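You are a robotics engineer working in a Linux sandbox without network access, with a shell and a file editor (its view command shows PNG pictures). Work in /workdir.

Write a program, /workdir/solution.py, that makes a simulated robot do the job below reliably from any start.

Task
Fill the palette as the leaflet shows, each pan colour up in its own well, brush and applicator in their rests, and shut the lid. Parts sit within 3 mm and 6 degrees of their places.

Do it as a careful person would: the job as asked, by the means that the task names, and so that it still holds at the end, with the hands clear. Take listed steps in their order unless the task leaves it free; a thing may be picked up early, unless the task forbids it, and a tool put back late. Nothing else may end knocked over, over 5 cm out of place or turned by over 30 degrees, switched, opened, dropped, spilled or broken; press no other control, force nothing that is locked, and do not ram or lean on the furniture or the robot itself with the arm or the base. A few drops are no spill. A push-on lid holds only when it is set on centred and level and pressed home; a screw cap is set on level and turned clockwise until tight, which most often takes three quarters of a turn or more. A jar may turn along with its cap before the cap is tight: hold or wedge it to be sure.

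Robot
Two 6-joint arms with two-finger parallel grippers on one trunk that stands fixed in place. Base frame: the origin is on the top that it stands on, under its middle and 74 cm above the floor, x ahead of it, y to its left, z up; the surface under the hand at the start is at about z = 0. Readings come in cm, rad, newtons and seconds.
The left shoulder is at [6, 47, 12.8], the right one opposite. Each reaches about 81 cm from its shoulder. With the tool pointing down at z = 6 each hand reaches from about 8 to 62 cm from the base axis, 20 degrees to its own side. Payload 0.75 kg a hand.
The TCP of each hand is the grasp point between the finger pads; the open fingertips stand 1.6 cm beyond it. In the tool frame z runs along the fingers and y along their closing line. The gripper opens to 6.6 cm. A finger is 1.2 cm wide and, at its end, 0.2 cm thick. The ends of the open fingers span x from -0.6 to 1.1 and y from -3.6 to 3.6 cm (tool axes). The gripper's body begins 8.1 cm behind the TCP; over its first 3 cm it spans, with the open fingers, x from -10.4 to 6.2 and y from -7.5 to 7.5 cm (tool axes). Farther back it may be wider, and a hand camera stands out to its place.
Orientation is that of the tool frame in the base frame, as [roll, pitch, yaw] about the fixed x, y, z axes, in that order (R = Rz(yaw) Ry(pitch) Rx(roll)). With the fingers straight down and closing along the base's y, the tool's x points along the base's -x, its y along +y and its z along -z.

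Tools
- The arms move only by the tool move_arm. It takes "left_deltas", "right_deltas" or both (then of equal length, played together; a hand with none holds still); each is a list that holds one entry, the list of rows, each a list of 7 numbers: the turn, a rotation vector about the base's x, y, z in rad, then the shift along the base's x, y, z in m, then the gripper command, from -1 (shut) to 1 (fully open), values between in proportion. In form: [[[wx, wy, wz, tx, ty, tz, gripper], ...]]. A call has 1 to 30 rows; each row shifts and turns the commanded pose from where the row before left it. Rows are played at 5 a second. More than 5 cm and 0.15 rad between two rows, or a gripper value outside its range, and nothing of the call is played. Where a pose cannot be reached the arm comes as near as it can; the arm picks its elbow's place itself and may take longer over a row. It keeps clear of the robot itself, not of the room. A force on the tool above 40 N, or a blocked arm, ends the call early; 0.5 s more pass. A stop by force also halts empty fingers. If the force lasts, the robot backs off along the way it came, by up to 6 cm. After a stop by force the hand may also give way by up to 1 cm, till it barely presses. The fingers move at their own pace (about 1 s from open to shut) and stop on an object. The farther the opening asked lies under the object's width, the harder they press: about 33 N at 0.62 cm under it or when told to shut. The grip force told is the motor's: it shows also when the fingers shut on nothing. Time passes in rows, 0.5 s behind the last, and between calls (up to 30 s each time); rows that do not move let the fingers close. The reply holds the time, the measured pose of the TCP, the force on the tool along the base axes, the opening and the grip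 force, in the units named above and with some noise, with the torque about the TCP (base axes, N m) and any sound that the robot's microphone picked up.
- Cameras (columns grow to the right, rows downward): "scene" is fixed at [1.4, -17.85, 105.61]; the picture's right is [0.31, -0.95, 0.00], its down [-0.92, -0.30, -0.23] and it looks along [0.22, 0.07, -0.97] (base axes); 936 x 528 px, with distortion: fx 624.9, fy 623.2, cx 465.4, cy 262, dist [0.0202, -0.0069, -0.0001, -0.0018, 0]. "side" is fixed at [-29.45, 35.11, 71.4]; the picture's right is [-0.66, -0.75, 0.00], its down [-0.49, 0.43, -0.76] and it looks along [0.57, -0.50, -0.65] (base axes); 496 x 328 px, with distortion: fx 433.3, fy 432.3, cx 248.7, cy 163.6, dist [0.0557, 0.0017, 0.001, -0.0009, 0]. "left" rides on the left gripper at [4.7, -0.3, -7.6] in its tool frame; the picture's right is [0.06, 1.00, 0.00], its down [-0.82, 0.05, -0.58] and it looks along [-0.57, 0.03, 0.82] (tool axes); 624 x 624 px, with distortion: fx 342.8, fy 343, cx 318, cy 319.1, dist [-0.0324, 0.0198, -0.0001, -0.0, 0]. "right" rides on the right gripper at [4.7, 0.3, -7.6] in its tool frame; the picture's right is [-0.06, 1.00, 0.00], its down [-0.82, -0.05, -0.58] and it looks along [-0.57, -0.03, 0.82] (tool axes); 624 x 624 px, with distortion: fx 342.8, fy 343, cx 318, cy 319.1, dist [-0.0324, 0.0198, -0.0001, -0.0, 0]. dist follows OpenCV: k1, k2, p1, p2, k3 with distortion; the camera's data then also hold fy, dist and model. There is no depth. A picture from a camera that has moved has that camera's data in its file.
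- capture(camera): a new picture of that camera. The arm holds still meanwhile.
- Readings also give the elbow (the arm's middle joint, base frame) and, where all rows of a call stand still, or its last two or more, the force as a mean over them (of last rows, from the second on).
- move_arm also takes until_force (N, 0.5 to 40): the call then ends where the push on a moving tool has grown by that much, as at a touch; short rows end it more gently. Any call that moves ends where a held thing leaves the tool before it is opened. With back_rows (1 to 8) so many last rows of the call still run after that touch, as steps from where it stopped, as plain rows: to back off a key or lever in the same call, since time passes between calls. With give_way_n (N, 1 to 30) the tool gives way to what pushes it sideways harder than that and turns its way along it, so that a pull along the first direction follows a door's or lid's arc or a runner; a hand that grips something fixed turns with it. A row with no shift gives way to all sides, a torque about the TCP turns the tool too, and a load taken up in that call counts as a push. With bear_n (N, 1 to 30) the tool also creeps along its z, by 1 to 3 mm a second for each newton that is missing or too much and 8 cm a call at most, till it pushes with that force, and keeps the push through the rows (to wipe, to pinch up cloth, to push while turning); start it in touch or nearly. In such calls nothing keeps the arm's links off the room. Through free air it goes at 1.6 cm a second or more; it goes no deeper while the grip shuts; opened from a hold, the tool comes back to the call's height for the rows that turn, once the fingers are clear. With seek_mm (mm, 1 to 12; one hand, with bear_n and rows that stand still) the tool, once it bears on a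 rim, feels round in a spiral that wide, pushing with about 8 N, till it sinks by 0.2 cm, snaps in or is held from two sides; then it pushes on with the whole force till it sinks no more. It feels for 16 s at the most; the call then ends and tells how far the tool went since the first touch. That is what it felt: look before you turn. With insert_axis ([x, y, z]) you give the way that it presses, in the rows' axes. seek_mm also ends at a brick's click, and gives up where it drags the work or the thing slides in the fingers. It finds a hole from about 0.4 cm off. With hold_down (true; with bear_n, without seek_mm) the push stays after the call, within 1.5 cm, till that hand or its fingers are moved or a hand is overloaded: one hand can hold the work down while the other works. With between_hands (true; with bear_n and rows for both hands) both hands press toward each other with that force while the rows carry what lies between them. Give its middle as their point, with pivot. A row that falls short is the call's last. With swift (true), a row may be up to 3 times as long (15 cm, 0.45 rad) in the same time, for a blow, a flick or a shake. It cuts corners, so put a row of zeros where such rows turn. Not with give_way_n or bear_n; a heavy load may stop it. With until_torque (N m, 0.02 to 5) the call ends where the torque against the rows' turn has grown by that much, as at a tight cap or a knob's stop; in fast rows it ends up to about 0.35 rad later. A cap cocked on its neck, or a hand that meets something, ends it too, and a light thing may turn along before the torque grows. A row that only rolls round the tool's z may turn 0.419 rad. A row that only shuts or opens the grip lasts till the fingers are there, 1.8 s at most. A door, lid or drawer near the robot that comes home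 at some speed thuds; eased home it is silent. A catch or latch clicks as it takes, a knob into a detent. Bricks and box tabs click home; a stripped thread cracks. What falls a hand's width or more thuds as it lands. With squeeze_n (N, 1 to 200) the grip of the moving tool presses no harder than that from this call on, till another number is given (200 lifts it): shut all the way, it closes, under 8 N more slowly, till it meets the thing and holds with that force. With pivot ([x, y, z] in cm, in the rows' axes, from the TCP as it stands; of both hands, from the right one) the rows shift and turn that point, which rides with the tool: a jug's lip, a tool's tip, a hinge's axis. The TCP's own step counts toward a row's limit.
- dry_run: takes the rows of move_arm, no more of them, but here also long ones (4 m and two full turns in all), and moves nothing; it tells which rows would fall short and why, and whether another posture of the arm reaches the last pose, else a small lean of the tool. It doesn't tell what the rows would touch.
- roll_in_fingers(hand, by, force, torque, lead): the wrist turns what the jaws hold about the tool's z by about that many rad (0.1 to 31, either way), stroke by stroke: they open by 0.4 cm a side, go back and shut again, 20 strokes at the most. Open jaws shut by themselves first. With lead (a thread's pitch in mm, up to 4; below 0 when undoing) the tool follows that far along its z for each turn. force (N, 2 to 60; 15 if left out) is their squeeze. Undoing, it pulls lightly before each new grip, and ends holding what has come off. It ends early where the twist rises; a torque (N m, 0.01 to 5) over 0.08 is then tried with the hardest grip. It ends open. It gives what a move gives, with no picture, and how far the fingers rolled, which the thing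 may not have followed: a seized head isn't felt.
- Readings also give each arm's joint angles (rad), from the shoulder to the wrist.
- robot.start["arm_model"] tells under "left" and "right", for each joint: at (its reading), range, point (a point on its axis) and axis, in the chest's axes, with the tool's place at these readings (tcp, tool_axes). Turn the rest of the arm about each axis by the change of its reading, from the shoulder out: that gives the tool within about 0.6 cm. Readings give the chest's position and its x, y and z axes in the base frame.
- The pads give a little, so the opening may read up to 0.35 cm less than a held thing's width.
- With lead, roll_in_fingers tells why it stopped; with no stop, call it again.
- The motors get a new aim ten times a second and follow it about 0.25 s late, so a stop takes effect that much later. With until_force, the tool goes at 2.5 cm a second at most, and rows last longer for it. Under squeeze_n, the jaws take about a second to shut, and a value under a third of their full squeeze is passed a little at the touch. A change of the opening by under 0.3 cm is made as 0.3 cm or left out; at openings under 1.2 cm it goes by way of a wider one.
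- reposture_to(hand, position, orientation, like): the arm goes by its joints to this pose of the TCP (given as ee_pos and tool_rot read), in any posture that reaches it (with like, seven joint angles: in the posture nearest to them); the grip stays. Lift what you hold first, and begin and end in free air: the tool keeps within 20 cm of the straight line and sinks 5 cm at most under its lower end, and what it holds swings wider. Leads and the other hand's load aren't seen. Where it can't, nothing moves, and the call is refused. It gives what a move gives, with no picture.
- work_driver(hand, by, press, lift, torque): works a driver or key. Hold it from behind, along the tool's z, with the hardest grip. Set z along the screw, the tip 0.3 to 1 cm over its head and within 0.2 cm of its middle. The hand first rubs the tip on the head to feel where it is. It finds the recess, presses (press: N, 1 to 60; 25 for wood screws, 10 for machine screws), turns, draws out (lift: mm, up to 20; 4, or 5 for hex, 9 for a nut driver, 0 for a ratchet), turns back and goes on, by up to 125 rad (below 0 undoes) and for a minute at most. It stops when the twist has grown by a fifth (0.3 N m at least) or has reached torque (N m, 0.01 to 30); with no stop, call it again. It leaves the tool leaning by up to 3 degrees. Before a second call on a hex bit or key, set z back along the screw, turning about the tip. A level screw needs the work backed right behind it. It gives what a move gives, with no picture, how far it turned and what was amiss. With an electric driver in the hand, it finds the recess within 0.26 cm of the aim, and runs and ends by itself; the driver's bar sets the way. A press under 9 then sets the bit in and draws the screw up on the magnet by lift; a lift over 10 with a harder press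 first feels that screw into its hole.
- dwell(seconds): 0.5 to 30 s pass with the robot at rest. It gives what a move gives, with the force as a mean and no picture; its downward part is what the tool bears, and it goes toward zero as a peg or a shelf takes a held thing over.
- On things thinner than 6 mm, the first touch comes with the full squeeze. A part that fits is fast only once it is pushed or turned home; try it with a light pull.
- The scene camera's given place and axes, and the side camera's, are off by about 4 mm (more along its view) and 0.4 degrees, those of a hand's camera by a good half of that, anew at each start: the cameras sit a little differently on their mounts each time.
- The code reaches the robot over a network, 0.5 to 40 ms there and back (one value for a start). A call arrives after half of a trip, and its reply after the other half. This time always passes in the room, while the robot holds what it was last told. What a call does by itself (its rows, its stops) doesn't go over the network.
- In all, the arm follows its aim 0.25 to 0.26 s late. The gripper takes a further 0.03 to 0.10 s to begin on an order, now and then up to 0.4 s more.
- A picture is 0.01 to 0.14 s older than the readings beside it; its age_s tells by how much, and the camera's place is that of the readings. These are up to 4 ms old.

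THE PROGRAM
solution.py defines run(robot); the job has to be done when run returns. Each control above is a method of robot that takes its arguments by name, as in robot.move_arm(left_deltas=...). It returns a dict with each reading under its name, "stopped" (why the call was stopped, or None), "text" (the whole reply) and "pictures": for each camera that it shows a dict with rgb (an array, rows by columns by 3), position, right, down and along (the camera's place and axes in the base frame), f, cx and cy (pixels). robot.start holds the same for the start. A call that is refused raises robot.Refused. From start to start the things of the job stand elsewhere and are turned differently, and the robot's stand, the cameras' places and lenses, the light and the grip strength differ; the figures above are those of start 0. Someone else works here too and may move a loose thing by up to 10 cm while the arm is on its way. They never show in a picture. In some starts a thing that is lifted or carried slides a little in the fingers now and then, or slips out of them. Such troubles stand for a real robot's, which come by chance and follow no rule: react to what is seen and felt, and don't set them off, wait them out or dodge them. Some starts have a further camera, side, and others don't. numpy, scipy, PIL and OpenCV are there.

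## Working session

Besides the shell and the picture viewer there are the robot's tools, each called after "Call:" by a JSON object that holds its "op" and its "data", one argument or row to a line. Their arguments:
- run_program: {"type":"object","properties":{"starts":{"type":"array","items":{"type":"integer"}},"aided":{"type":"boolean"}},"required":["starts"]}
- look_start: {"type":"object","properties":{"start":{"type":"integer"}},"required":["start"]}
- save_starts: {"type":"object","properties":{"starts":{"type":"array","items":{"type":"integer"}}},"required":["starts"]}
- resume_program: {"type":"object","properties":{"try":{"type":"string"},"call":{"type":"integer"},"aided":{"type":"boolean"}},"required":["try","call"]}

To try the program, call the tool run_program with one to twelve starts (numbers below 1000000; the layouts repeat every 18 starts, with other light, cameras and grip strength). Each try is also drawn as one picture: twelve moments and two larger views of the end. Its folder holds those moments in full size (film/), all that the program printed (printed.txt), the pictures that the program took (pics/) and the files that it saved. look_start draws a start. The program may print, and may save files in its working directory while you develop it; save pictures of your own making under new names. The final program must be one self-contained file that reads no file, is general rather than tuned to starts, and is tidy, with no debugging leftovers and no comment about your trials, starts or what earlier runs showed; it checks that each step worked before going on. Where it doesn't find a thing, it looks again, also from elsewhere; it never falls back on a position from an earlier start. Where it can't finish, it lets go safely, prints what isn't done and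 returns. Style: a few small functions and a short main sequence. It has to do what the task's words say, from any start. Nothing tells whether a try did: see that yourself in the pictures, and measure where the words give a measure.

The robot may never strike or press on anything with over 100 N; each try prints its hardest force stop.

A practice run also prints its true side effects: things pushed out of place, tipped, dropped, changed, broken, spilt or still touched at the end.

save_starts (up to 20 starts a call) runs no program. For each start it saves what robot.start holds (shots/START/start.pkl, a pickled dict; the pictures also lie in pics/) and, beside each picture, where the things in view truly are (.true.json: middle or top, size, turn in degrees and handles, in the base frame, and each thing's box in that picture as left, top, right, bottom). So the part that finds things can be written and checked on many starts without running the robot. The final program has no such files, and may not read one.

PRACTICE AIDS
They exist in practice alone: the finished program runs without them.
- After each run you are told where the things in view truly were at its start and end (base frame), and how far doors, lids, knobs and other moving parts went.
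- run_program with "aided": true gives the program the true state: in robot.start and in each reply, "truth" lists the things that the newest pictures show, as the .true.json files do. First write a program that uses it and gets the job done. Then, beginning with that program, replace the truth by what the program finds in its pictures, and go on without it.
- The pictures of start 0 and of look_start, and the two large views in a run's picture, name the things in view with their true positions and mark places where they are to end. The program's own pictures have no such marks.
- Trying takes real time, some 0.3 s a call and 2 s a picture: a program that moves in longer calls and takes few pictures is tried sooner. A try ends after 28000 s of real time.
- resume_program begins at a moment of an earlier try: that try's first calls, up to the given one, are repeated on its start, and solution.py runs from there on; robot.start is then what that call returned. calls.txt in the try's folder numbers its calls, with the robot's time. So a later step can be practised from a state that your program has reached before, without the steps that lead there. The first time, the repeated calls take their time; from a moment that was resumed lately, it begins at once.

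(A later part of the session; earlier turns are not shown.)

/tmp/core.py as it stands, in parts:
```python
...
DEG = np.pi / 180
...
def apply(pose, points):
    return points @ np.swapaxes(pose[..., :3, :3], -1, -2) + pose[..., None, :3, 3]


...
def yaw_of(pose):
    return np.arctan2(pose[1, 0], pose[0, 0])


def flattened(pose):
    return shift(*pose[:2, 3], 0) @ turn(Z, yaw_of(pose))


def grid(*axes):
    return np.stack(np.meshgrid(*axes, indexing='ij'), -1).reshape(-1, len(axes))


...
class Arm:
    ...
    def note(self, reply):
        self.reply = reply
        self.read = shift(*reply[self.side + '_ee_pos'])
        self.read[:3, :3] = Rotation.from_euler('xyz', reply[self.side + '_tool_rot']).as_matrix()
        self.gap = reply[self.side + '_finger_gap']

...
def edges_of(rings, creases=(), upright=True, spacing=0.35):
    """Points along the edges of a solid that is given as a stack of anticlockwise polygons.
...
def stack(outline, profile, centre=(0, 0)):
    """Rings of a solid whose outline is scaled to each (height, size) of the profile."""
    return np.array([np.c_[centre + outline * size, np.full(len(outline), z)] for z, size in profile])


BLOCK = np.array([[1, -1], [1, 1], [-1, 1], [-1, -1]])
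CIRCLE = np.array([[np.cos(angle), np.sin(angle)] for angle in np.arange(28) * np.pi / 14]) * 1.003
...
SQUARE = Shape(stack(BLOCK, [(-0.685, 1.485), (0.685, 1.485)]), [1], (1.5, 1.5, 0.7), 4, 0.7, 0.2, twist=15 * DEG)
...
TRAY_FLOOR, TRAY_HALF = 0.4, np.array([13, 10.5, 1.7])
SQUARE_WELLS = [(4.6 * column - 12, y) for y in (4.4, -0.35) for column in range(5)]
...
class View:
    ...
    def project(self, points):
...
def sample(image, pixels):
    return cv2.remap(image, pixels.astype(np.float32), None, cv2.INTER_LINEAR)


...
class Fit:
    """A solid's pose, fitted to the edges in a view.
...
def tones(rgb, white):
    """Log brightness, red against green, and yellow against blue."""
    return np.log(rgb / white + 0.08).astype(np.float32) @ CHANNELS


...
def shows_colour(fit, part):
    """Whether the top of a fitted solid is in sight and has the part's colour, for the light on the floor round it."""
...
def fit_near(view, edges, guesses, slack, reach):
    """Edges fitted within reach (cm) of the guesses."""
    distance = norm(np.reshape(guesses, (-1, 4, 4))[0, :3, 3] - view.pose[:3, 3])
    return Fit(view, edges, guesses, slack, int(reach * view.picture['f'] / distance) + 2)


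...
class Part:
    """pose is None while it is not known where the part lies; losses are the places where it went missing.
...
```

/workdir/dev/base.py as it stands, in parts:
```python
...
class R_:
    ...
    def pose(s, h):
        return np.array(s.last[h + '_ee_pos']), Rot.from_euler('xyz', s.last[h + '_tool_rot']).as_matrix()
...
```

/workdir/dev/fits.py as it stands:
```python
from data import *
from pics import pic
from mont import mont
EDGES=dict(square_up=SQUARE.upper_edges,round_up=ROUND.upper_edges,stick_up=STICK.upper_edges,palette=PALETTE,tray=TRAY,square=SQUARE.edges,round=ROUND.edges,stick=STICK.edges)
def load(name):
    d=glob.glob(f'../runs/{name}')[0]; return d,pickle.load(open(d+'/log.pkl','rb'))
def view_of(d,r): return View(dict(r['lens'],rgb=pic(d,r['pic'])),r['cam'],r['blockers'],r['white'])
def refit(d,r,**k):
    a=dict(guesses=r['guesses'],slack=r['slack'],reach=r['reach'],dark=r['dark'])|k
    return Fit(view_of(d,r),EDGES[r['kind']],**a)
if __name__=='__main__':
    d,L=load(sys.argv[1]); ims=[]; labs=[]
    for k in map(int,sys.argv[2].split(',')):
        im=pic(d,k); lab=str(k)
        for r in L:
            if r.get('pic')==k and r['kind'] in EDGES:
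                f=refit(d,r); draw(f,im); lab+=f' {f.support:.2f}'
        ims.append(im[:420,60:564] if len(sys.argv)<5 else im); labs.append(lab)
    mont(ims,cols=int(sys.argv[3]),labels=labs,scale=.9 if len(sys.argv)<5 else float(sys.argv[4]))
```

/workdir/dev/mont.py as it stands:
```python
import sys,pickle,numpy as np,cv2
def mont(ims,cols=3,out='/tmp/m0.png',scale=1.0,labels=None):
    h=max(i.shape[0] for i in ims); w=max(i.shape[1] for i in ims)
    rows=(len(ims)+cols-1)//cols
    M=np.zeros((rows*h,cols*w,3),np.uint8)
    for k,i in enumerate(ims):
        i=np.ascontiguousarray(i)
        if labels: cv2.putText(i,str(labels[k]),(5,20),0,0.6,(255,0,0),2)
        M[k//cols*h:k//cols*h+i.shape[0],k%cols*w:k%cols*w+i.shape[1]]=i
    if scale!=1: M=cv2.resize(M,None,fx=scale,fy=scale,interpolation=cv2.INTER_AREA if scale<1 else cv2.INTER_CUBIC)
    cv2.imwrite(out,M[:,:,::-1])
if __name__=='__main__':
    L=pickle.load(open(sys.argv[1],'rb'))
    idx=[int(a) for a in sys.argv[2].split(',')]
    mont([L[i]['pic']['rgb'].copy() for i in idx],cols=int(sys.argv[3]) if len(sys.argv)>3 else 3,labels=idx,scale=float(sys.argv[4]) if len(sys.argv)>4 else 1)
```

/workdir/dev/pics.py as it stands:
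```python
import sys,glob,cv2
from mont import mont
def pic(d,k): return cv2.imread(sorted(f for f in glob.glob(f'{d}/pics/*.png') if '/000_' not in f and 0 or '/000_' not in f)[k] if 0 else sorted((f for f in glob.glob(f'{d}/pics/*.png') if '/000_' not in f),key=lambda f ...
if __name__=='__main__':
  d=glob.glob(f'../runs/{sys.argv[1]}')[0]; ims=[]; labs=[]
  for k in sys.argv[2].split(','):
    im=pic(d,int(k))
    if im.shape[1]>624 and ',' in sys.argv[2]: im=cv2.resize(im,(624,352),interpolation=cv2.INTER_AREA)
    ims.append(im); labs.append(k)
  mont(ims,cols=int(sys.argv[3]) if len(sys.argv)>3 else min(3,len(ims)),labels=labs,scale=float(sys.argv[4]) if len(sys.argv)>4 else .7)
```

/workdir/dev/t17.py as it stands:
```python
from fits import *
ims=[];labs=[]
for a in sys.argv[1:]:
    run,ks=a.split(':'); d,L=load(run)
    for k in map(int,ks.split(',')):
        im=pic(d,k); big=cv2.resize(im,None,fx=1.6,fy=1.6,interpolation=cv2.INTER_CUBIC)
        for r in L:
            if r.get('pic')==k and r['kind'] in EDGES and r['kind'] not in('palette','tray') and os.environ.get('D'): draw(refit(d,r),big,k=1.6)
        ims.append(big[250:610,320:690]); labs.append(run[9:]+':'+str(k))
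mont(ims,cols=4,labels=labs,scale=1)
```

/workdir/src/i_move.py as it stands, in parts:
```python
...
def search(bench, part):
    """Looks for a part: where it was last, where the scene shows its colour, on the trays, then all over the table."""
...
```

```bash
cd /workdir; D=1 dev/pd t17.py 024_start14:64,66,67 024_start8:73 024_start11:53 024_start17:36 024_start3:65 024_start8:94; cp /tmp/m0.png /tmp/a.png; dev/pd fits.py 024_start12 95,96,97,98 2 0.9; sed -n '/SEAT applicator/,/MOVE cream/p' runs/024_start12/note.txt | cut -c1-160
```

```text
p94   768s    SEAT applicator sup 0.78/78 True mine [ 0.15  0.06 -0.06] true [ 0.17 -0.02 -0.05] tilt 9 yaw 0 h -0.03
p95   772s    palette sup 0.96/309 [ 0.15  0.23 -0.02 -0.3  -0.03  0.23]
p96   777s    palette sup 0.98/424 [ 0.02 -0.06 -0.08  0.3   0.33 -0.16]
p97   784s    palette sup 0.98/309 [-0.26  0.03  0.11 -0.2  -0.2  -0.17]
p97   784s    check_filling SETBACK no longer in place: ['cream']
p98   789s survey palette [ 34.04 -14.45] -89 lid 119
p99   798s found ['cream']
p99   798s MOVE cream right tilt -10 cost 2.4 home 0.0s
```

View /tmp/a.png

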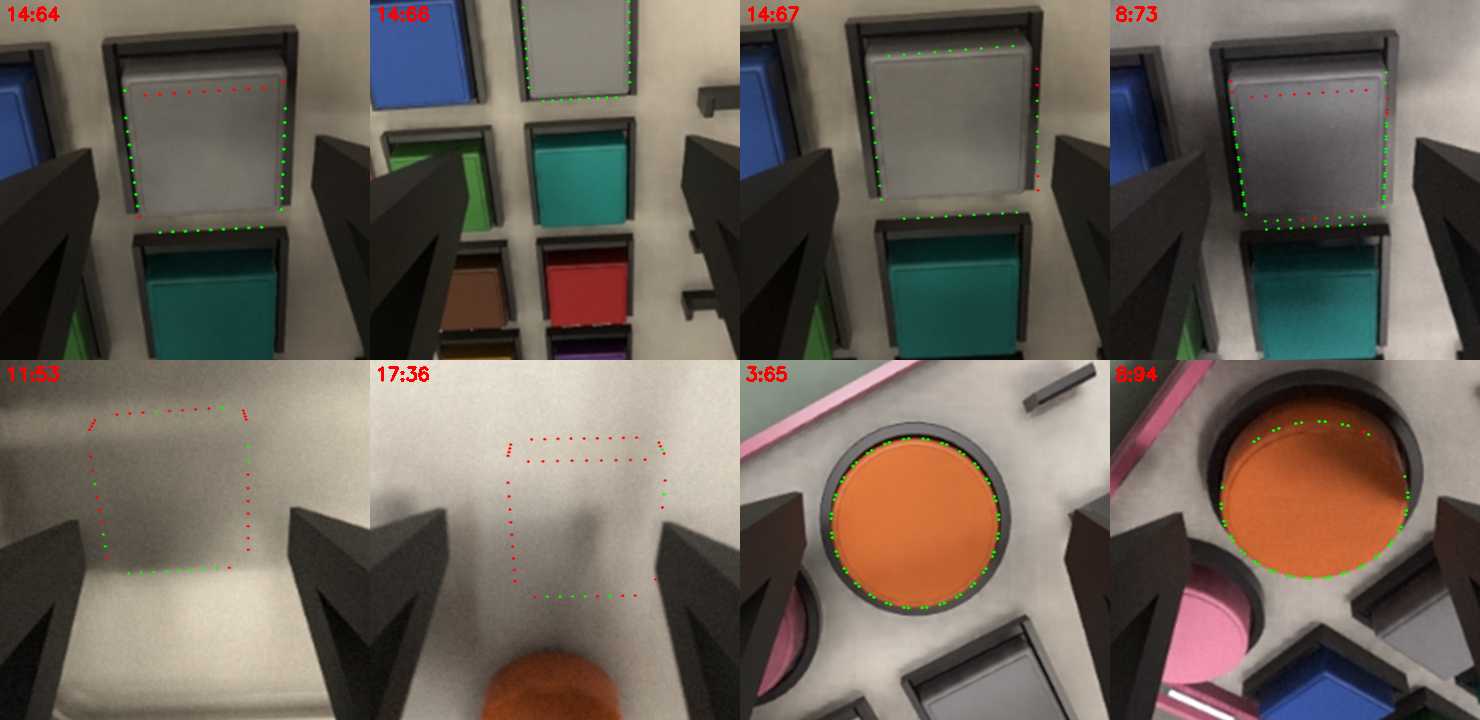

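View /tmp/m0.png

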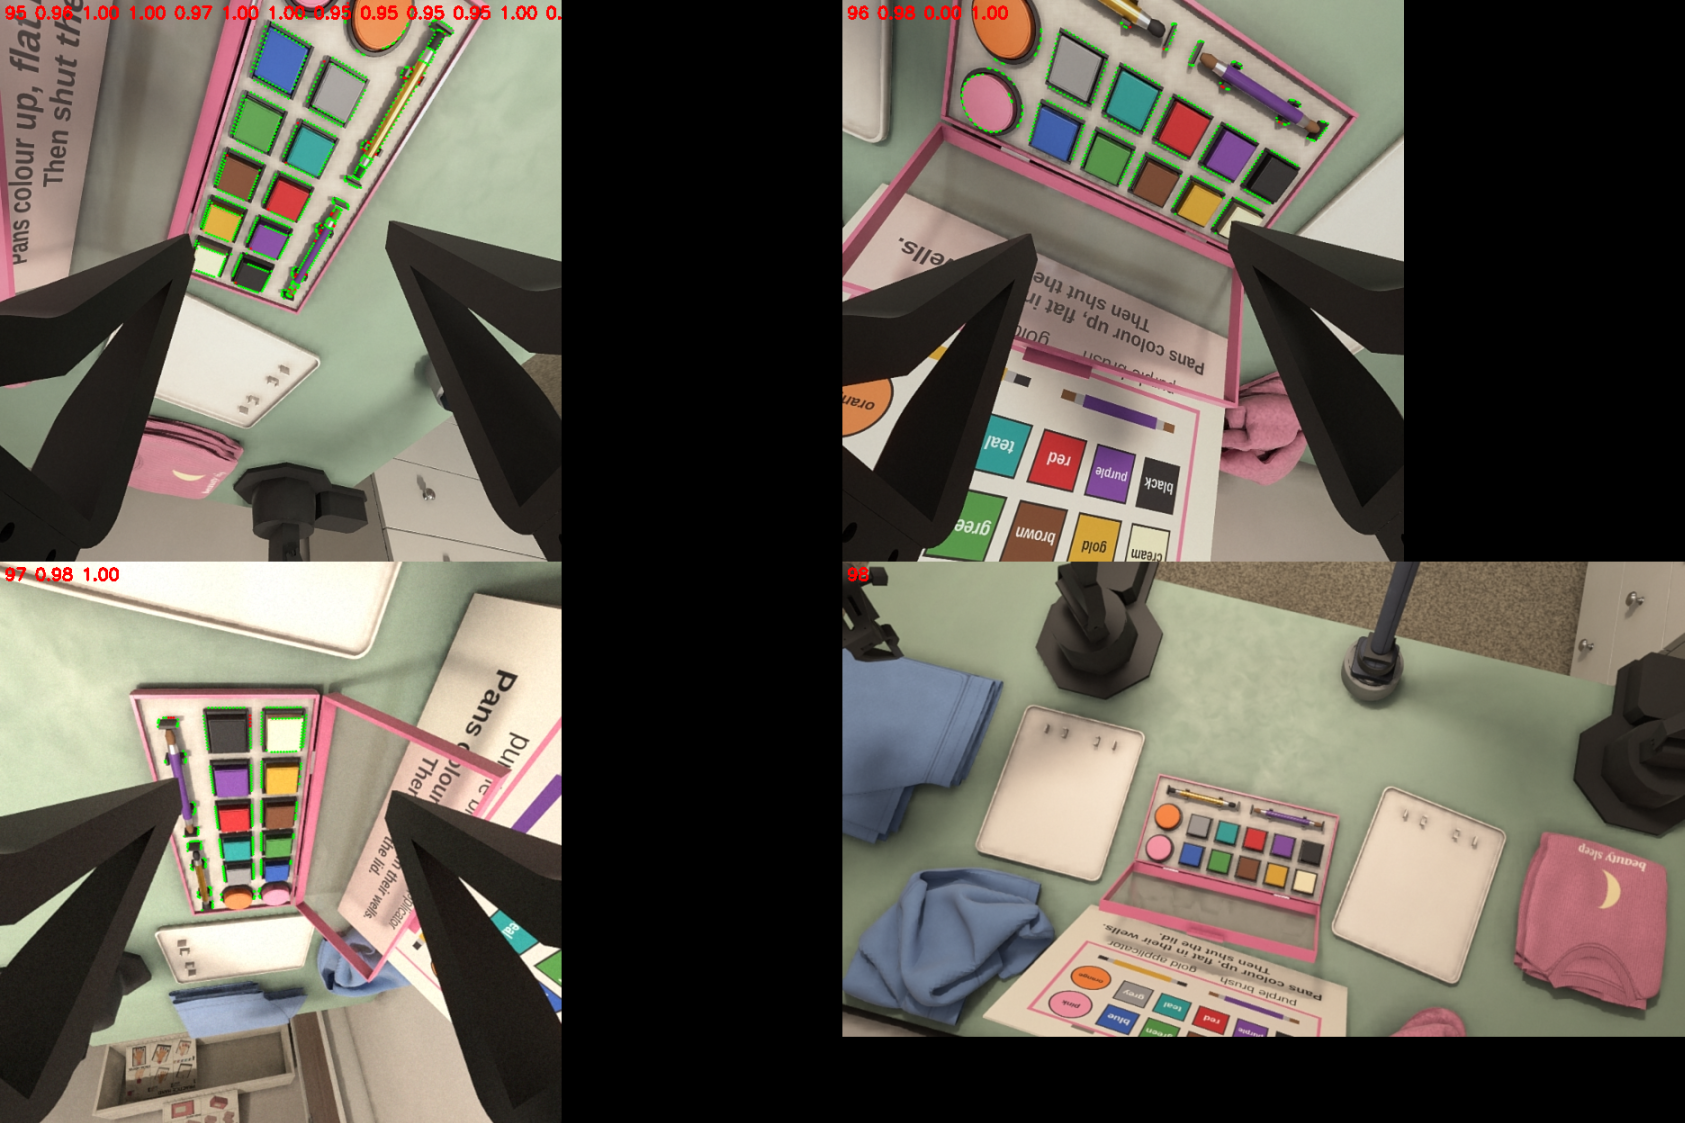

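```bash
cd /workdir; cat dev/data.py | head -30; cat > dev/t27.py <<'E'
from fits import *
import re
for d in sorted(glob.glob('../runs/02[0-4]_*')):
    try: L=pickle.load(open(d+'/log.pkl','rb'))
    except Exception: continue
    notes={int(m[0]):m[1] for m in re.findall(r'p(\d+) +\d+s +SEAT (.*)',open(d+'/note.txt').read())}
    for k,txt in notes.items():
        rs=[r for r in L if r.get('pic')==k and r['kind'].endswith('_up')]
        if not rs: continue
        r=rs[0]; v=view_of(d,r)
        near,far=(fit_near(v,EDGES[r['kind']],r['guesses'],[0.3,0.3,0.05,0.01,0.01,0.05],reach) for reach in (0.15,0.8))
        if not near.count or not far.count: print(d[8:],k,'none',txt); continue
        o=lambda f:(inv(r['guesses'])@f.pose)[:2,3].round(2)
        m=re.search(r'true \[(.*?)\] tilt (\d+)',txt)
        if m is None: continue
        t=np.array(m[1].split(),float); bad=t[2]>0.05 or norm(t[:2])>0.5
        if bad or norm(o(near)-o(far))>0.1:
            print(d[8:],k,txt.split()[0],'BAD' if bad else 'ok ',f'near {near.support:.2f}/{near.count}/{len(near.hits)}',o(near),f'far {far.support:.2f}/{far.count}/{len(far.hits)}',o(far),t,m[2],txt.split()[-1])
E
dev/pd t27.py
```

```text
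import pickle, glob, sys, os, subprocess
import numpy as np
np.set_printoptions(precision=2, suppress=True, linewidth=220)
SQ='cream gold brown green blue black purple red teal grey'.split()
def build():
    src=''.join(open(f).read() for f in sorted(glob.glob('/workdir/src/[a-y]_*.py')))
    open(f'/tmp/core{os.getpid()}','w').write(src); os.replace(f'/tmp/core{os.getpid()}','/tmp/core.py'); sys.path.insert(0,'/tmp')
build()
from core import *
def surveys():
    return {int(f.split('start')[1].split('/')[0]):f for f in sorted(glob.glob('/workdir/runs/00[6-9]_start*/log.pkl'))}
def layout(log):
    "named truth from any capture that lists all ten squares"
    out={}
    for r in log:
        tr=r['truth']; sq=[t for t in tr if t['name']=='square colour pan']; rd=[t for t in tr if t['name']=='round blusher pan']
        if len(sq)==10: out.update(zip(SQ,sq))
        if len(rd)==2: out.update(zip(('pink','orange'),rd))
        for t in tr:
            k={'lip brush':'brush','sponge applicator':'applicator','cream colour palette':'palette'}.get(t['name'],t['name'] if 'colour pan' not in t['name'] and 'blusher' not in t['name'] else None)
            if k: out[k]=t
    return out
def tpose(t): return shift(*t['centre'])@turn(Z,t['yaw']*DEG)
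def hand_view(pic,gap,mount=None):
    cam=camera_pose(pic); tool=cam@inv(mount)
    return View(pic,cam,[apply(tool,finger(gap,s,8.3,.13).reshape(-1,3)) for s in (-1,1)])
def draw(f,im=None,col=(0,255,0),k=1):
    im=f.view.picture['rgb'].copy() if im is None else im
    if f.count:
        r=np.where(f.hits,0,9); uv=f.view.project(apply(f.pose,f.points))
022_start3 17 cream BAD near 0.93/27/29 [-0.08  0.07] far 0.93/27/29 [-0.08  0.07] [-0.04  0.2   0.3 ] 12 2
022_start3 55 teal BAD near 0.48/23/38 [ 0.1  -0.05] far 0.62/25/38 [ 0.82 -0.34] [-0.43 -0.51  0.6 ] 0 0
022_start3 94 applicator ok  near 0.83/79/100 [-0.03 -0.07] far 0.86/84/96 [-0.15 -0.07] [ 0.18  0.03 -0.05] 45 0
022_start4 46 blue BAD near 0.59/13/22 [-0.11 -0.07] far 0.93/27/29 [-0.12 -0.69] [-0.54  0.22  0.6 ] 0 -1
022_start4 62 black BAD near 0.81/29/36 [-0.13 -0.21] far 0.89/32/36 [-0.28 -0.21] [-0.08  0.15  0.3 ] 13 0
022_start4 71 black BAD near 0.92/33/36 [-0.18  0.07] far 0.94/34/36 [-0.45  0.07] [-0.    0.57  0.3 ] 14 0
022_start4 123 orange BAD near 0.69/31/45 [-0.05  0.2 ] far 0.58/28/48 [-0.13  0.35] [0.41 0.16 0.5 ] 15 4
022_start4 131 orange BAD near 0.35/15/43 [-0.05 -0.16] far 0.46/18/39 [ 0.77 -0.13] [0.34 0.26 1.5 ] 10 8
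022_start5 68 teal BAD near 0.92/33/36 [0.01 0.09] far 0.92/33/36 [0.01 0.09] [ 0.2  -0.07  0.3 ] 12 -1
023_start10 86 orange BAD near 0.97/37/38 [-0.17 -0.02] far 0.97/37/38 [-0.17 -0.02] [-0.01 -0.04  0.3 ] 11 -14
023_start12 68 grey ok  near 0.93/27/29 [-0.03  0.02] far 0.97/28/29 [0.41 0.02] [-0.01 -0.11 -0.  ] 0 0
023_start12 81 pink BAD near 0.68/27/40 [-0.17  0.02] far 0.68/27/40 [-0.17  0.02] [-0.03  0.12  0.3 ] 11 8
023_start13 68 teal BAD near 0.78/28/36 [-0.16 -0.08] far 0.78/28/36 [-0.16 -0.08] [-0.03  0.21  0.3 ] 13 0
023_start13 79 grey ok  near 0.93/27/29 [-0.02  0.03] far 0.97/28/38 [0.37 0.03] [-0.05 -0.14 -0.  ] 0 0
023_start6 49 black ok  near 0.76/22/29 [-0.07  0.06] far 0.69/24/38 [0.37 0.05] [ 0.  -0.1 -0. ] 0 1
023_start6 111 applicator ok  near 0.83/79/104 [-0.04 -0.06] far 0.66/69/97 [-0.17 -0.04] [0.22 0.05 0.05] 3 0
023_start9 56 red BAD near 0.79/23/29 [0.01 0.21] far 0.90/26/31 [0.43 0.22] [ 0.   -0.38  0.3 ] 13 0
023_start9 92 applicator ok  near 0.71/69/100 [ 0.04 -0.31] far 0.86/83/102 [-0.16 -0.32] [-0.04 -0.12 -0.05] 9 1
024_start12 69 grey ok  near 0.97/28/29 [-0.05 -0.04] far 1.00/31/38 [ 0.4  -0.03] [-0.01 -0.11 -0.  ] 0 -0.11
024_start12 94 applicator ok  near 0.77/75/102 [-0.03 -0.06] far 0.78/78/96 [-0.15 -0.06] [ 0.17 -0.02 -0.05] 9 -0.03
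024_start13 64 grey ok  near 0.86/25/29 [ 0.18 -0.03] far 0.72/21/38 [ 0.88 -0.04] [ 0.02 -0.04 -0.  ] 0 -0.14
024_start16 56 grey ok  near 0.90/35/38 [ 0.14 -0.05] far 0.97/34/38 [ 0.02 -0.03] [-0.03 -0.11 -0.  ] 0 -0.01
024_start3 85 brush ok  near 0.88/94/104 [-0.19 -0.01] far 0.76/67/104 [-0.4 -0. ] [-0.02 -0.04 -0.05] 9 -0.11
024_start8 73 grey ok  near 0.83/24/29 [0.14 0.02] far 0.93/27/38 [0.35 0.02] [ 0.01 -0.06 -0.  ] 0 -0.11
```

```bash
cd /workdir; cat > dev/t28.py <<'E'
from fits import *
import re
def tone_of(fit,shape):
    view, half = fit.view, shape.half
    top = view.project(apply(fit.pose, grid(*[np.linspace(-0.6, 0.6, 7)] * 2, [0.9]) * half))[None]
    floor = view.project(apply(fit.pose, np.c_[np.sign(CIRCLE) * np.minimum(1, 1.5 * np.abs(CIRCLE)) * (half[:2] + 0.8),np.full(len(CIRCLE), -half[2])]))[None]
    shown = sample(fit.mask, top) > 0
    if shown.mean()<0.6: return None
    light = np.percentile((sample(view.rgb, floor) / view.white).max(-1), 75)
    rgb=sample(view.rgb, top)[shown]
    return np.median(rgb,0),view.white*light,np.median(tones(rgb, view.white * light), 0)
for d in sorted(glob.glob('../runs/02[2-4]_*')):
    try: L=pickle.load(open(d+'/log.pkl','rb'))
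    except Exception: continue
    for r in L:
        if r['kind']=='square_up' and np.allclose(r['slack'][0],0.1):
            at=(inv(r['palette'])@r['guesses'])[:2,3]
            if norm(at-SQUARE_WELLS[0])<1:
                f=refit(d,r)
                if f.count:
                    t=tone_of(f,SQUARE)
                    if t: print(d[8:],r['pic'],f'{f.support:.2f}',t[0].round(),t[1].round(),t[2].round(2),shows_colour(f,Part('cream')))
E
dev/pd t28.py
```

```text
022_start3 118 1.00 [255. 245. 201.] [209. 204. 195.] [0.2  0.01 0.14] True
022_start4 148 1.00 [255. 230. 183.] [201. 180. 163.] [ 0.26 -0.    0.12] True
022_start5 99 1.00 [230. 205. 162.] [172. 158. 142.] [0.29 0.03 0.14] True
023_start10 97 0.95 [240. 218. 175.] [188. 167. 153.] [ 0.28 -0.02  0.12] True
023_start11 85 1.00 [240. 228. 180.] [189. 180. 161.] [0.26 0.   0.12] True
023_start13 115 0.95 [221. 201. 164.] [165. 154. 143.] [0.29 0.02 0.14] True
023_start6 112 1.00 [192. 176. 141.] [142. 133. 125.] [0.29 0.02 0.17] True
023_start9 99 1.00 [234. 216. 178.] [178. 170. 161.] [0.27 0.03 0.15] True
024_start11 86 1.00 [255. 243. 194.] [201. 191. 171.] [ 0.26 -0.    0.11] True
024_start12 95 1.00 [233. 233. 203.] [205. 197. 182.] [ 0.2  -0.04  0.04] False
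024_start12 97 1.00 [255. 255. 226.] [229. 225. 208.] [ 0.17 -0.01  0.03] False
024_start12 105 1.00 [219. 219. 191.] [181. 174. 161.] [ 0.26 -0.04  0.04] True
024_start13 85 0.95 [241. 219. 178.] [188. 175. 163.] [0.25 0.02 0.13] True
024_start14 102 1.00 [174. 157. 119.] [134. 124. 108.] [0.26 0.03 0.15] True
024_start16 82 0.95 [212. 218. 184.] [167. 174. 170.] [0.24 0.02 0.14] True
024_start17 97 1.00 [212. 191. 152.] [164. 151. 141.] [0.25 0.03 0.15] True
024_start3 102 1.00 [255. 235. 194.] [195. 190. 181.] [0.25 0.05 0.16] True
024_start8 106 1.00 [224. 211. 177.] [172. 159. 153.] [ 0.29 -0.01  0.12] True
```

```bash
cd /workdir; cat > /tmp/q.py <<'E'
from fits import *
d,L=load('024_start14')
for r in L:
    if r['kind']=='stick' and r['pic']<16: print(r['pic'],r['support'],r['count'],r['pose'][:3,3] if r['pose'] is not None else None, r['pose'] is not None and round(yaw_of(r['pose'])/DEG))
    if r['kind']=='tray' and r['pic'] in range(8,16) or r['kind']=='tray' and r['pic'] in (94,95): print('  tray',r['pic'],round(r['support'],2),r['count'],r['pose'][:3,3] if r['pose'] is not None else None, r['pose'] is not None and round(yaw_of(r['pose'])/DEG))
E
dev/pd /tmp/q.py; dev/pd fits.py 024_start14 9,10,11,12,13,14 3 0.75
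```

```text
  tray 8 0 0 None False
  tray 8 1.0 104 [ 32.43 -44.45  -0.63] 1
8 0.9047619047619048 99 [ 22.95 -44.61   1.43] 91
  tray 9 0.75 61 [31.64 16.67 -0.02] 3
  tray 9 0 0 None False
9 0.7017543859649122 49 [22.78 14.35  1.43] 93
9 0.2073170731707317 22 [30.85  9.38  1.46] 42
9 0.19047619047619047 24 [31.58  9.4   1.42] 143
  tray 10 0.54 62 [32.65 16.21  0.  ] 2
  tray 10 0 0 None False
10 0.5846153846153846 48 [22.99 15.84  1.48] 93
10 0.38095238095238093 37 [31.75 12.08  1.43] 93
10 0.48 26 [27.95 11.29  1.45] 91
  tray 11 0.59 63 [32.58 16.39 -0.02] 2
  tray 11 0 0 None False
11 0.8809523809523809 93 [22.77 15.82  1.4 ] 92
11 0.38095238095238093 40 [28.7  12.28  1.47] 93
11 0.4166666666666667 39 [30.94 12.03  1.45] 92
  tray 12 0.73 62 [31.7  15.81 -0.02] 2
  tray 12 0 0 None False
12 0.20238095238095238 23 [31.06  7.63  1.45] 91
12 0.19047619047619047 21 [27.4  11.1   1.45] -173
12 0.14285714285714285 17 [29.03  7.69  1.45] 92
  tray 13 0.97 86 [32.35 15.08 -0.36] 3
  tray 13 0.82 81 [ 32.56 -44.79  -0.69] 1
  tray 14 0.53 35 [36.26 17.07 -0.01] 2
  tray 14 0 0 None False
14 0.8214285714285714 93 [22.76 15.89  1.39] 93
  tray 94 0 0 None False
  tray 94 0.61 69 [32.28 16.08 -0.05] 2
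  tray 95 0 0 None False
  tray 95 0.48 56 [32.55 16.76 -0.06] 3
```

View /tmp/m0.png

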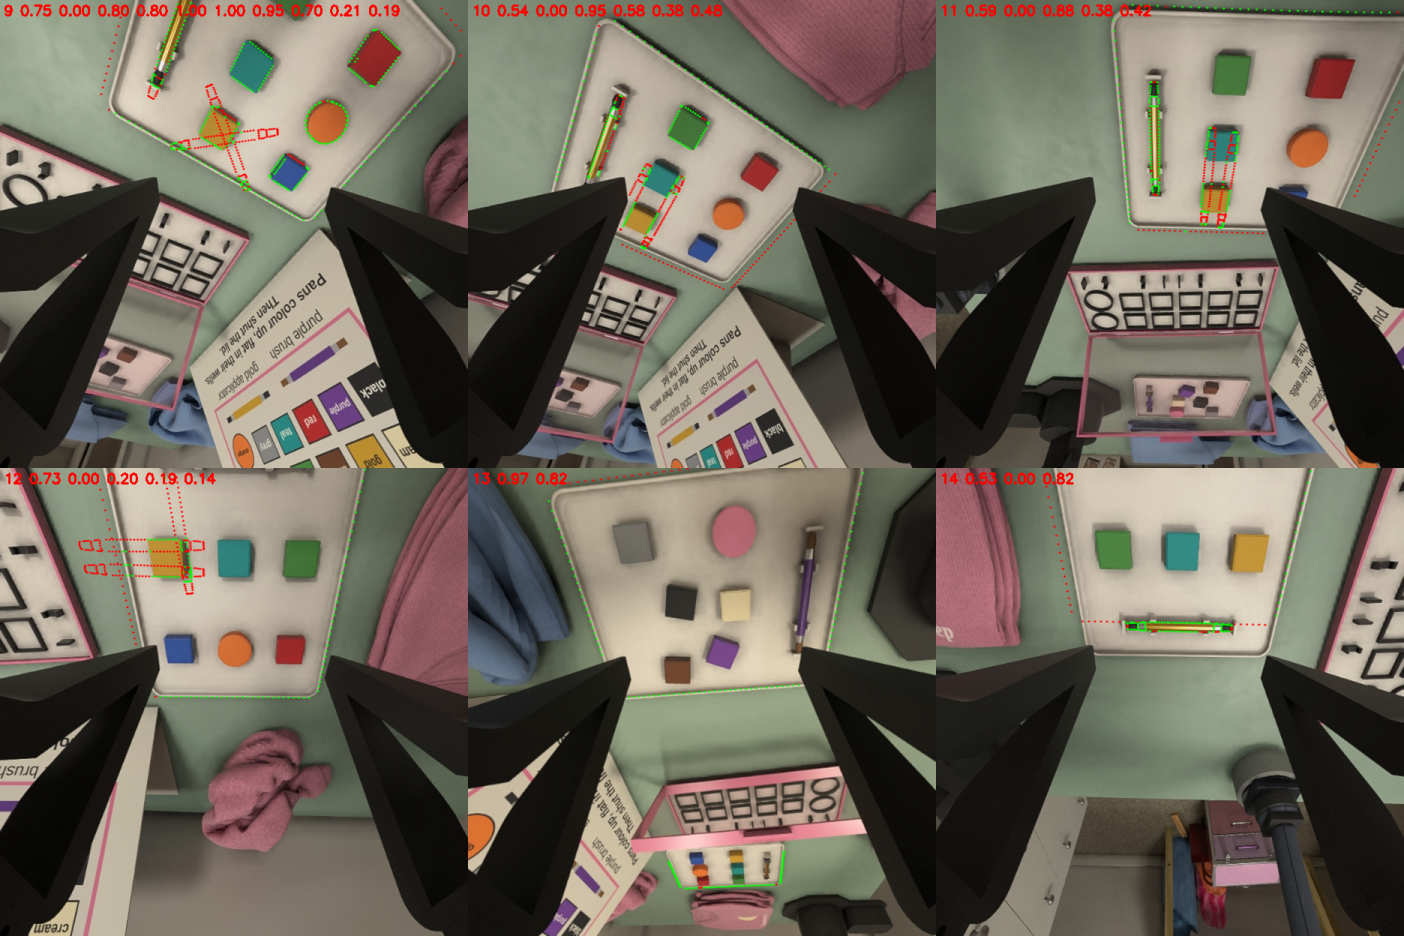

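```bash
cd /workdir; python - <<'E'
import glob,json,collections
c=collections.Counter()
for f in glob.glob('shots/*/pics/*.true.json')+glob.glob('shots/*/*.true.json'):
    j=json.load(open(f)); j=j if isinstance(j,list) else j.get('things',j)
    for t in j:
        if 'tray' in t['name']: c[(t['name'],tuple(t['size']))]+=1
print(c)
E
cat > /tmp/q.py <<'E'
from fits import *
for d in sorted(glob.glob('../runs/024_*')):
    L=pickle.load(open(d+'/log.pkl','rb'))
    for r in L:
        if r['kind']=='tray' and r['count']>60:
            t=[t for t in r['truth'] if 'tray' in t['name']]
            print(d[8:],r['pic'],round(r['support'],2),r['count'],r['pose'][:3,3],round(yaw_of(r['pose'])/DEG),'guess',r['guesses'][0][:2,3],[(x['centre'],x['size']) for x in t if norm(np.array(x['centre'])-r['pose'][:3,3])<6])
E
dev/pd /tmp/q.py
```

```text
Counter({('left pan tray', (21.0, 26.0, 1.7)): 24, ('right pan tray', (21.0, 26.0, 1.7)): 4})
024_start11 8 0.98 103 [ 32.77 -39.71  -0.87] -1 guess [ 34.  -39.8] [([33.5, -39.5, 0.9], [21.0, 26.0, 1.7])]
024_start11 9 0.93 78 [33.7  20.78 -0.54] 1 guess [34.  20.2] [([33.7, 20.6, 0.9], [21.0, 26.0, 1.7])]
024_start11 11 0.97 112 [33.64 20.85 -0.67] 1 guess [34.  20.2] [([33.7, 20.6, 0.9], [21.0, 26.0, 1.7])]
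024_start11 55 1.0 71 [ 33.01 -39.51  -0.92] -1 guess [ 32.77 -39.71] [([33.5, -39.5, 0.9], [21.0, 26.0, 1.7])]
024_start12 8 0.77 73 [ 33.48 -44.35   0.07] 1 guess [ 34. -45.] []
024_start12 9 1.0 70 [ 33.41 -43.52  -0.08] 1 guess [ 34. -45.] []
024_start12 9 0.91 82 [33.22 15.55 -0.85] 172 guess [33.8 14.8] [([33.3, 15.3, 0.9], [21.0, 26.0, 1.7])]
024_start12 10 0.72 62 [ 32.91 -44.54  -0.01] 1 guess [ 34. -45.] [([33.5, -44.5, 0.9], [21.0, 26.0, 1.7])]
024_start12 11 0.96 85 [ 33.45 -43.52  -0.06] 0 guess [ 34. -45.] []
024_start12 11 0.71 82 [33.18 15.15 -0.11] 172 guess [33.8 14.8] [([33.3, 15.3, 0.9], [21.0, 26.0, 1.7])]
024_start12 12 0.93 93 [ 33.52 -45.17  -0.82] 0 guess [ 34. -45.] [([33.5, -44.5, 0.9], [21.0, 26.0, 1.7])]
024_start13 8 0.73 66 [ 33.73 -44.09   0.  ] 1 guess [ 33.2 -44.8] []
024_start13 9 0.91 71 [33.56 15.47 -0.48] 1 guess [33.4 14.6] [([33.5, 14.5, 0.9], [21.0, 26.0, 1.7])]
024_start13 10 0.97 110 [33.61 15.54 -0.68] 1 guess [33.4 14.6] [([33.5, 14.5, 0.9], [21.0, 26.0, 1.7])]
024_start13 11 0.99 67 [ 33.63 -44.69  -0.3 ] 1 guess [ 33.2 -44.8] [([33.4, -44.8, 0.9], [21.0, 26.0, 1.7])]
024_start14 8 1.0 104 [ 32.43 -44.45  -0.63] 1 guess [ 34.  -44.2] [([33.0, -44.6, 0.9], [21.0, 26.0, 1.7])]
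024_start14 9 0.75 61 [31.64 16.67 -0.02] 3 guess [34.2 16.6] [([32.9, 15.8, 0.9], [21.0, 26.0, 1.7])]
024_start14 10 0.54 62 [32.65 16.21  0.  ] 2 guess [34.2 16.6] [([32.9, 15.8, 0.9], [21.0, 26.0, 1.7])]
024_start14 11 0.59 63 [32.58 16.39 -0.02] 2 guess [34.2 16.6] [([32.9, 15.8, 0.9], [21.0, 26.0, 1.7])]
024_start14 12 0.73 62 [31.7  15.81 -0.02] 2 guess [34.2 16.6] [([32.9, 15.8, 0.9], [21.0, 26.0, 1.7])]
024_start14 13 0.97 86 [32.35 15.08 -0.36] 3 guess [34.2 16.6] []
024_start14 13 0.82 81 [ 32.56 -44.79  -0.69] 1 guess [ 32.43 -44.45] [([33.0, -44.6, 0.9], [21.0, 26.0, 1.7])]
024_start14 69 0.99 86 [31.98 15.67 -0.23] 3 guess [34.2 16.6] []
024_start14 94 0.61 69 [32.28 16.08 -0.05] 2 guess [34.2 16.6] [([32.9, 15.8, 0.9], [21.0, 26.0, 1.7])]
024_start16 8 0.98 103 [ 33.7  -44.7   -0.76] 0 guess [ 33.8 -45.4] [([33.9, -45.3, 0.9], [21.0, 26.0, 1.7])]
024_start16 9 0.95 77 [32.77 14.97 -0.54] 8 guess [33.2 14.4] [([33.5, 14.3, 0.9], [21.0, 26.0, 1.7])]
024_start16 10 0.98 111 [32.71 15.01 -0.69] 8 guess [33.2 14.4] [([33.5, 14.3, 0.9], [21.0, 26.0, 1.7])]
024_start16 11 0.9 113 [ 33.35 -44.81  -0.91] 0 guess [ 33.7 -44.7] [([33.9, -45.3, 0.9], [21.0, 26.0, 1.7])]
024_start17 8 0.99 101 [ 33.25 -44.56  -0.76] 0 guess [ 34.  -45.2] [([33.5, -44.5, 0.9], [21.0, 26.0, 1.7])]
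024_start17 10 0.6 70 [32.93 15.51 -0.09] 4 guess [33.2 14.8] [([32.6, 15.4, 0.9], [21.0, 26.0, 1.7])]
024_start17 11 1.0 69 [ 33.04 -44.48  -0.8 ] 0 guess [ 33.25 -44.56] [([33.5, -44.5, 0.9], [21.0, 26.0, 1.7])]
024_start17 38 0.91 67 [32.07 15.81 -0.01] 4 guess [33.2 14.8] [([32.6, 15.4, 0.9], [21.0, 26.0, 1.7])]
024_start8 10 0.71 81 [32.39 16.52  0.03] 1 guess [33. 16.] [([32.8, 16.2, 0.9], [21.0, 26.0, 1.7])]
024_start8 10 0.97 64 [ 31.86 -42.17  -0.16] 0 guess [ 34.2 -45.2] []
```

```bash
cd /workdir; cat > /tmp/q.py <<'E'
from fits import *
R=[]
for d in sorted(glob.glob('../runs/024_*')):
    L=pickle.load(open(d+'/log.pkl','rb'))
    for r in L:
        if r['kind']=='tray' and r['count']>55 and norm((r['cam']-r['guesses'][0])[:2,3])<22: R.append((d,r,view_of(d,r)))
print(len(R))
for a,lo,hi in ((0,1.55,1.7),(0,0,1.7),(0,0,1.2),(0,0,0.8),(0.2,0,1.2),(0.3,1.0,1.2),(0.2,0.8,1.0),(0,0.8,1.0),(0.3,0,1.0),(0.4,1.55,1.7),(0.15,0.6,0.9)):
    E=edges_of(stack(BLOCK*(TRAY_HALF[:2]-a),[(lo,1),(hi,1)]),spacing=0.7)
    F=[Fit(v,E,np.array([flattened(g) for g in r['guesses']]),[1,1,0.1,0.003,0.003,0.05],25) for d,r,v in R]
    print(a,lo,hi,'sup',np.percentile([f.support for f in F],[20,50,80]),'z',np.percentile([f.pose[2,3] for f in F],[20,50,80]))
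d,r,v=R[0]
cv2.imwrite('/tmp/m0.png',cv2.resize(v.picture['rgb'][:400,:,::-1],None,fx=2,fy=2))
E
dev/pd /tmp/q.py
```

```text
32
0 1.55 1.7 sup [0.67 0.83 0.97] z [-0.68 -0.17 -0.01]
0 0 1.7 sup [0.67 0.81 0.95] z [-0.71 -0.13 -0.01]
0 0 1.2 sup [0.81 0.97 1.  ] z [-0.49 -0.35 -0.13]
0 0 0.8 sup [0.91 0.98 1.  ] z [-0.34 -0.21 -0.03]
0.2 0 1.2 sup [0.83 0.98 1.  ] z [-0.3  -0.16  0.04]
0.3 1.0 1.2 sup [0.87 0.96 1.  ] z [-0.34 -0.08  0.06]
0.2 0.8 1.0 sup [0.83 0.96 1.  ] z [-0.41 -0.12  0.04]
0 0.8 1.0 sup [0.85 0.97 1.  ] z [-0.43 -0.21 -0.06]
0.3 0 1.0 sup [0.87 0.96 1.  ] z [-0.3  -0.11  0.25]
0.4 1.55 1.7 sup [0.79 0.97 1.  ] z [-0.26 -0.18 -0.02]
0.15 0.6 0.9 sup [0.9  0.99 1.  ] z [-0.36 -0.11  0.05]
```

View /tmp/m0.png

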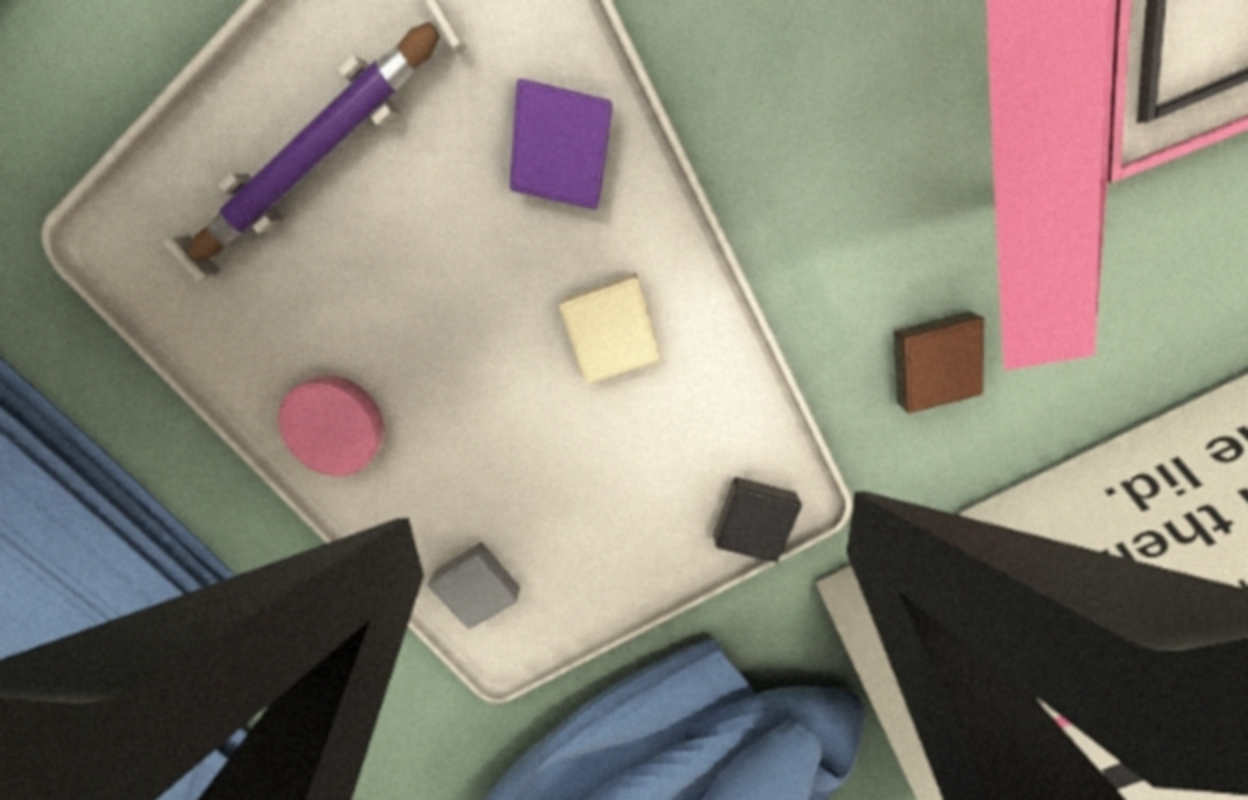

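```bash
cd /workdir; sed -i 's/^for a,lo,hi in .*/for a,lo,hi in ((0,0.4,0.6),(0,0,0.6),(0,0.3,0.5),(0.1,0.5,0.7),(0.1,0,0.7),(0,0.5,0.7),(0.2,0.6,0.8)):/' /tmp/q.py; dev/pd /tmp/q.py; grep -n "TRAY_HALF" src/*.py | cut -c1-170; cat dev/t20.py
```

```text
32
0 0.4 0.6 sup [0.88 0.99 1.  ] z [-0.18 -0.08 -0.01]
0 0 0.6 sup [0.88 0.99 1.  ] z [-0.2  -0.08 -0.01]
0 0.3 0.5 sup [0.9  0.98 1.  ] z [-0.28 -0.02  0.08]
0.1 0.5 0.7 sup [0.83 0.97 0.99] z [-0.34 -0.05  0.09]
0.1 0 0.7 sup [0.83 0.97 1.  ] z [-0.34 -0.05  0.09]
0 0.5 0.7 sup [0.86 0.99 1.  ] z [-0.24 -0.13  0.04]
0.2 0.6 0.8 sup [0.85 0.97 1.  ] z [-0.39 -0.15  0.15]
src/b_shapes.py:58:TRAY_FLOOR, TRAY_HALF = 0.4, np.array([13, 10.5, 1.7])
src/b_shapes.py:79:TRAY = edges_of(stack(BLOCK * TRAY_HALF[:2], [(1.55, 1), (1.7, 1)]), spacing=0.7)
src/e_find.py:60:        away = beyond(points, TRAY_HALF[:2])
src/e_find.py:65:        allowed = allowed & (map_distance(trays[-1], TRAY_HALF) > 8)
src/e_find.py:84:        known |= map_distance(tray, TRAY_HALF) < 1.5
src/g_bench.py:44:        floors = [(self.palette, PALETTE_HALF, FLOOR + WALL)] + [(tray, TRAY_HALF, TRAY_FLOOR) for tray in self.trays]
src/g_bench.py:62:                things += [(tray @ shift(side * (TRAY_HALF[0] - 0.2), 0, 0), TRAY_HALF * (0, 1, 1) + (0.2, 0, 0)),
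src/g_bench.py:63:                           (tray @ shift(0, side * (TRAY_HALF[1] - 0.2), 0), TRAY_HALF * (1, 0, 1) + (0, 0.2, 0))]
src/h_plan.py:99:    for pose, half in bench.obstacles(part)[1:] + [(tray, TRAY_HALF) for tray in bench.trays]:
from fits import *
import json,core,time
class Bn(Bench):
    def __init__(s): s.arms=[]; s.parts=[Part(n) for n in TONES]; s.lid_angle=LID_OPEN; s.trays=[]; s.cradles=[]; s.leaflet=None
def bench_of(run):
    d,L=load(run); J=[g for g in sorted(glob.glob(d+'/pics/*.json')) if '/000_' not in g and 'true' not in g]
    notes=open(d+'/note.txt').read().split('\n'); first=int([l for l in notes if 'MOVE' in l][0].split()[0][1:])
    lf=[l for l in notes if 'leaflet (' in l][0]; k=int(lf.split()[0][1:]); p=[float(x) for x in lf.split('[')[1].split(']')[0].split(',')]
    rs=[r for r in L if r['kind']=='tray' and r['pic']<=first]; rs=list({r['pic']:r for r in rs}.values())
    b=Bn(); b.palette=rs[0]['palette']; lens=json.load(open(J[0])); b.scene=View(dict(lens,rgb=pic(d,0)),camera_pose(lens)); b.scene.white=white_of(b.scene)
    lens=json.load(open(J[k])); b.leaflet=find_leaflet(View(dict(lens,rgb=pic(d,k)),camera_pose(lens))); b.leaflet[:3,3]=p
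    chart(b); T=layout([r for r in L if r.get('truth') and r['pic']<=first][::-1])
    return d,L,b,rs,T
if __name__=='__main__':
  tot=np.zeros(3,int)
  for run in sys.argv[1:]:
    d,L,b,rs,T=bench_of(run); out=''
    if 'cream' not in T:
        import re
        T0=json.load(open(f"../shots/{int(run.split('start')[1])%18}/pics/000_scene.true.json")) if 0 else None; print(run,'no names'); continue
    for r in rs:
        v=view_of(d,r)
        for p in b.parts: p.pose=None
        b.cradles=[]; find_parts(b,v); mask=v.open_sight()
        for p in b.parts:
            if p.name not in T: continue
            c=np.array(T[p.name]['centre']); uv=v.project(corners_of(tpose(T[p.name]),p.shape.half))
            vis=sample(mask,uv[None]).all() and norm((v.pose@shift(0,-8,25))[:2,3]-c[:2])<18
            if p.pose is None:
                if vis: tot[1]+=1; out+=f" miss:{r['pic']}:{p.name}"
            elif norm(p.pose[:2,3]-c[:2])>2: tot[2]+=1; out+=f" FALSE:{r['pic']}:{p.name}"
            else: tot[0]+=1
    sp={p.name:[round(float(norm(s[:2,3]-T[p.name]["centre"][:2]))) for s,_ in spots_of(b.scene.behind(b.screens()),p,b.room>0)] for p in b.parts if p.name in T}
    print(run,out,'| scene',{k:v for k,v in sp.items() if not v or v[0]>2})
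  print(tot)
```

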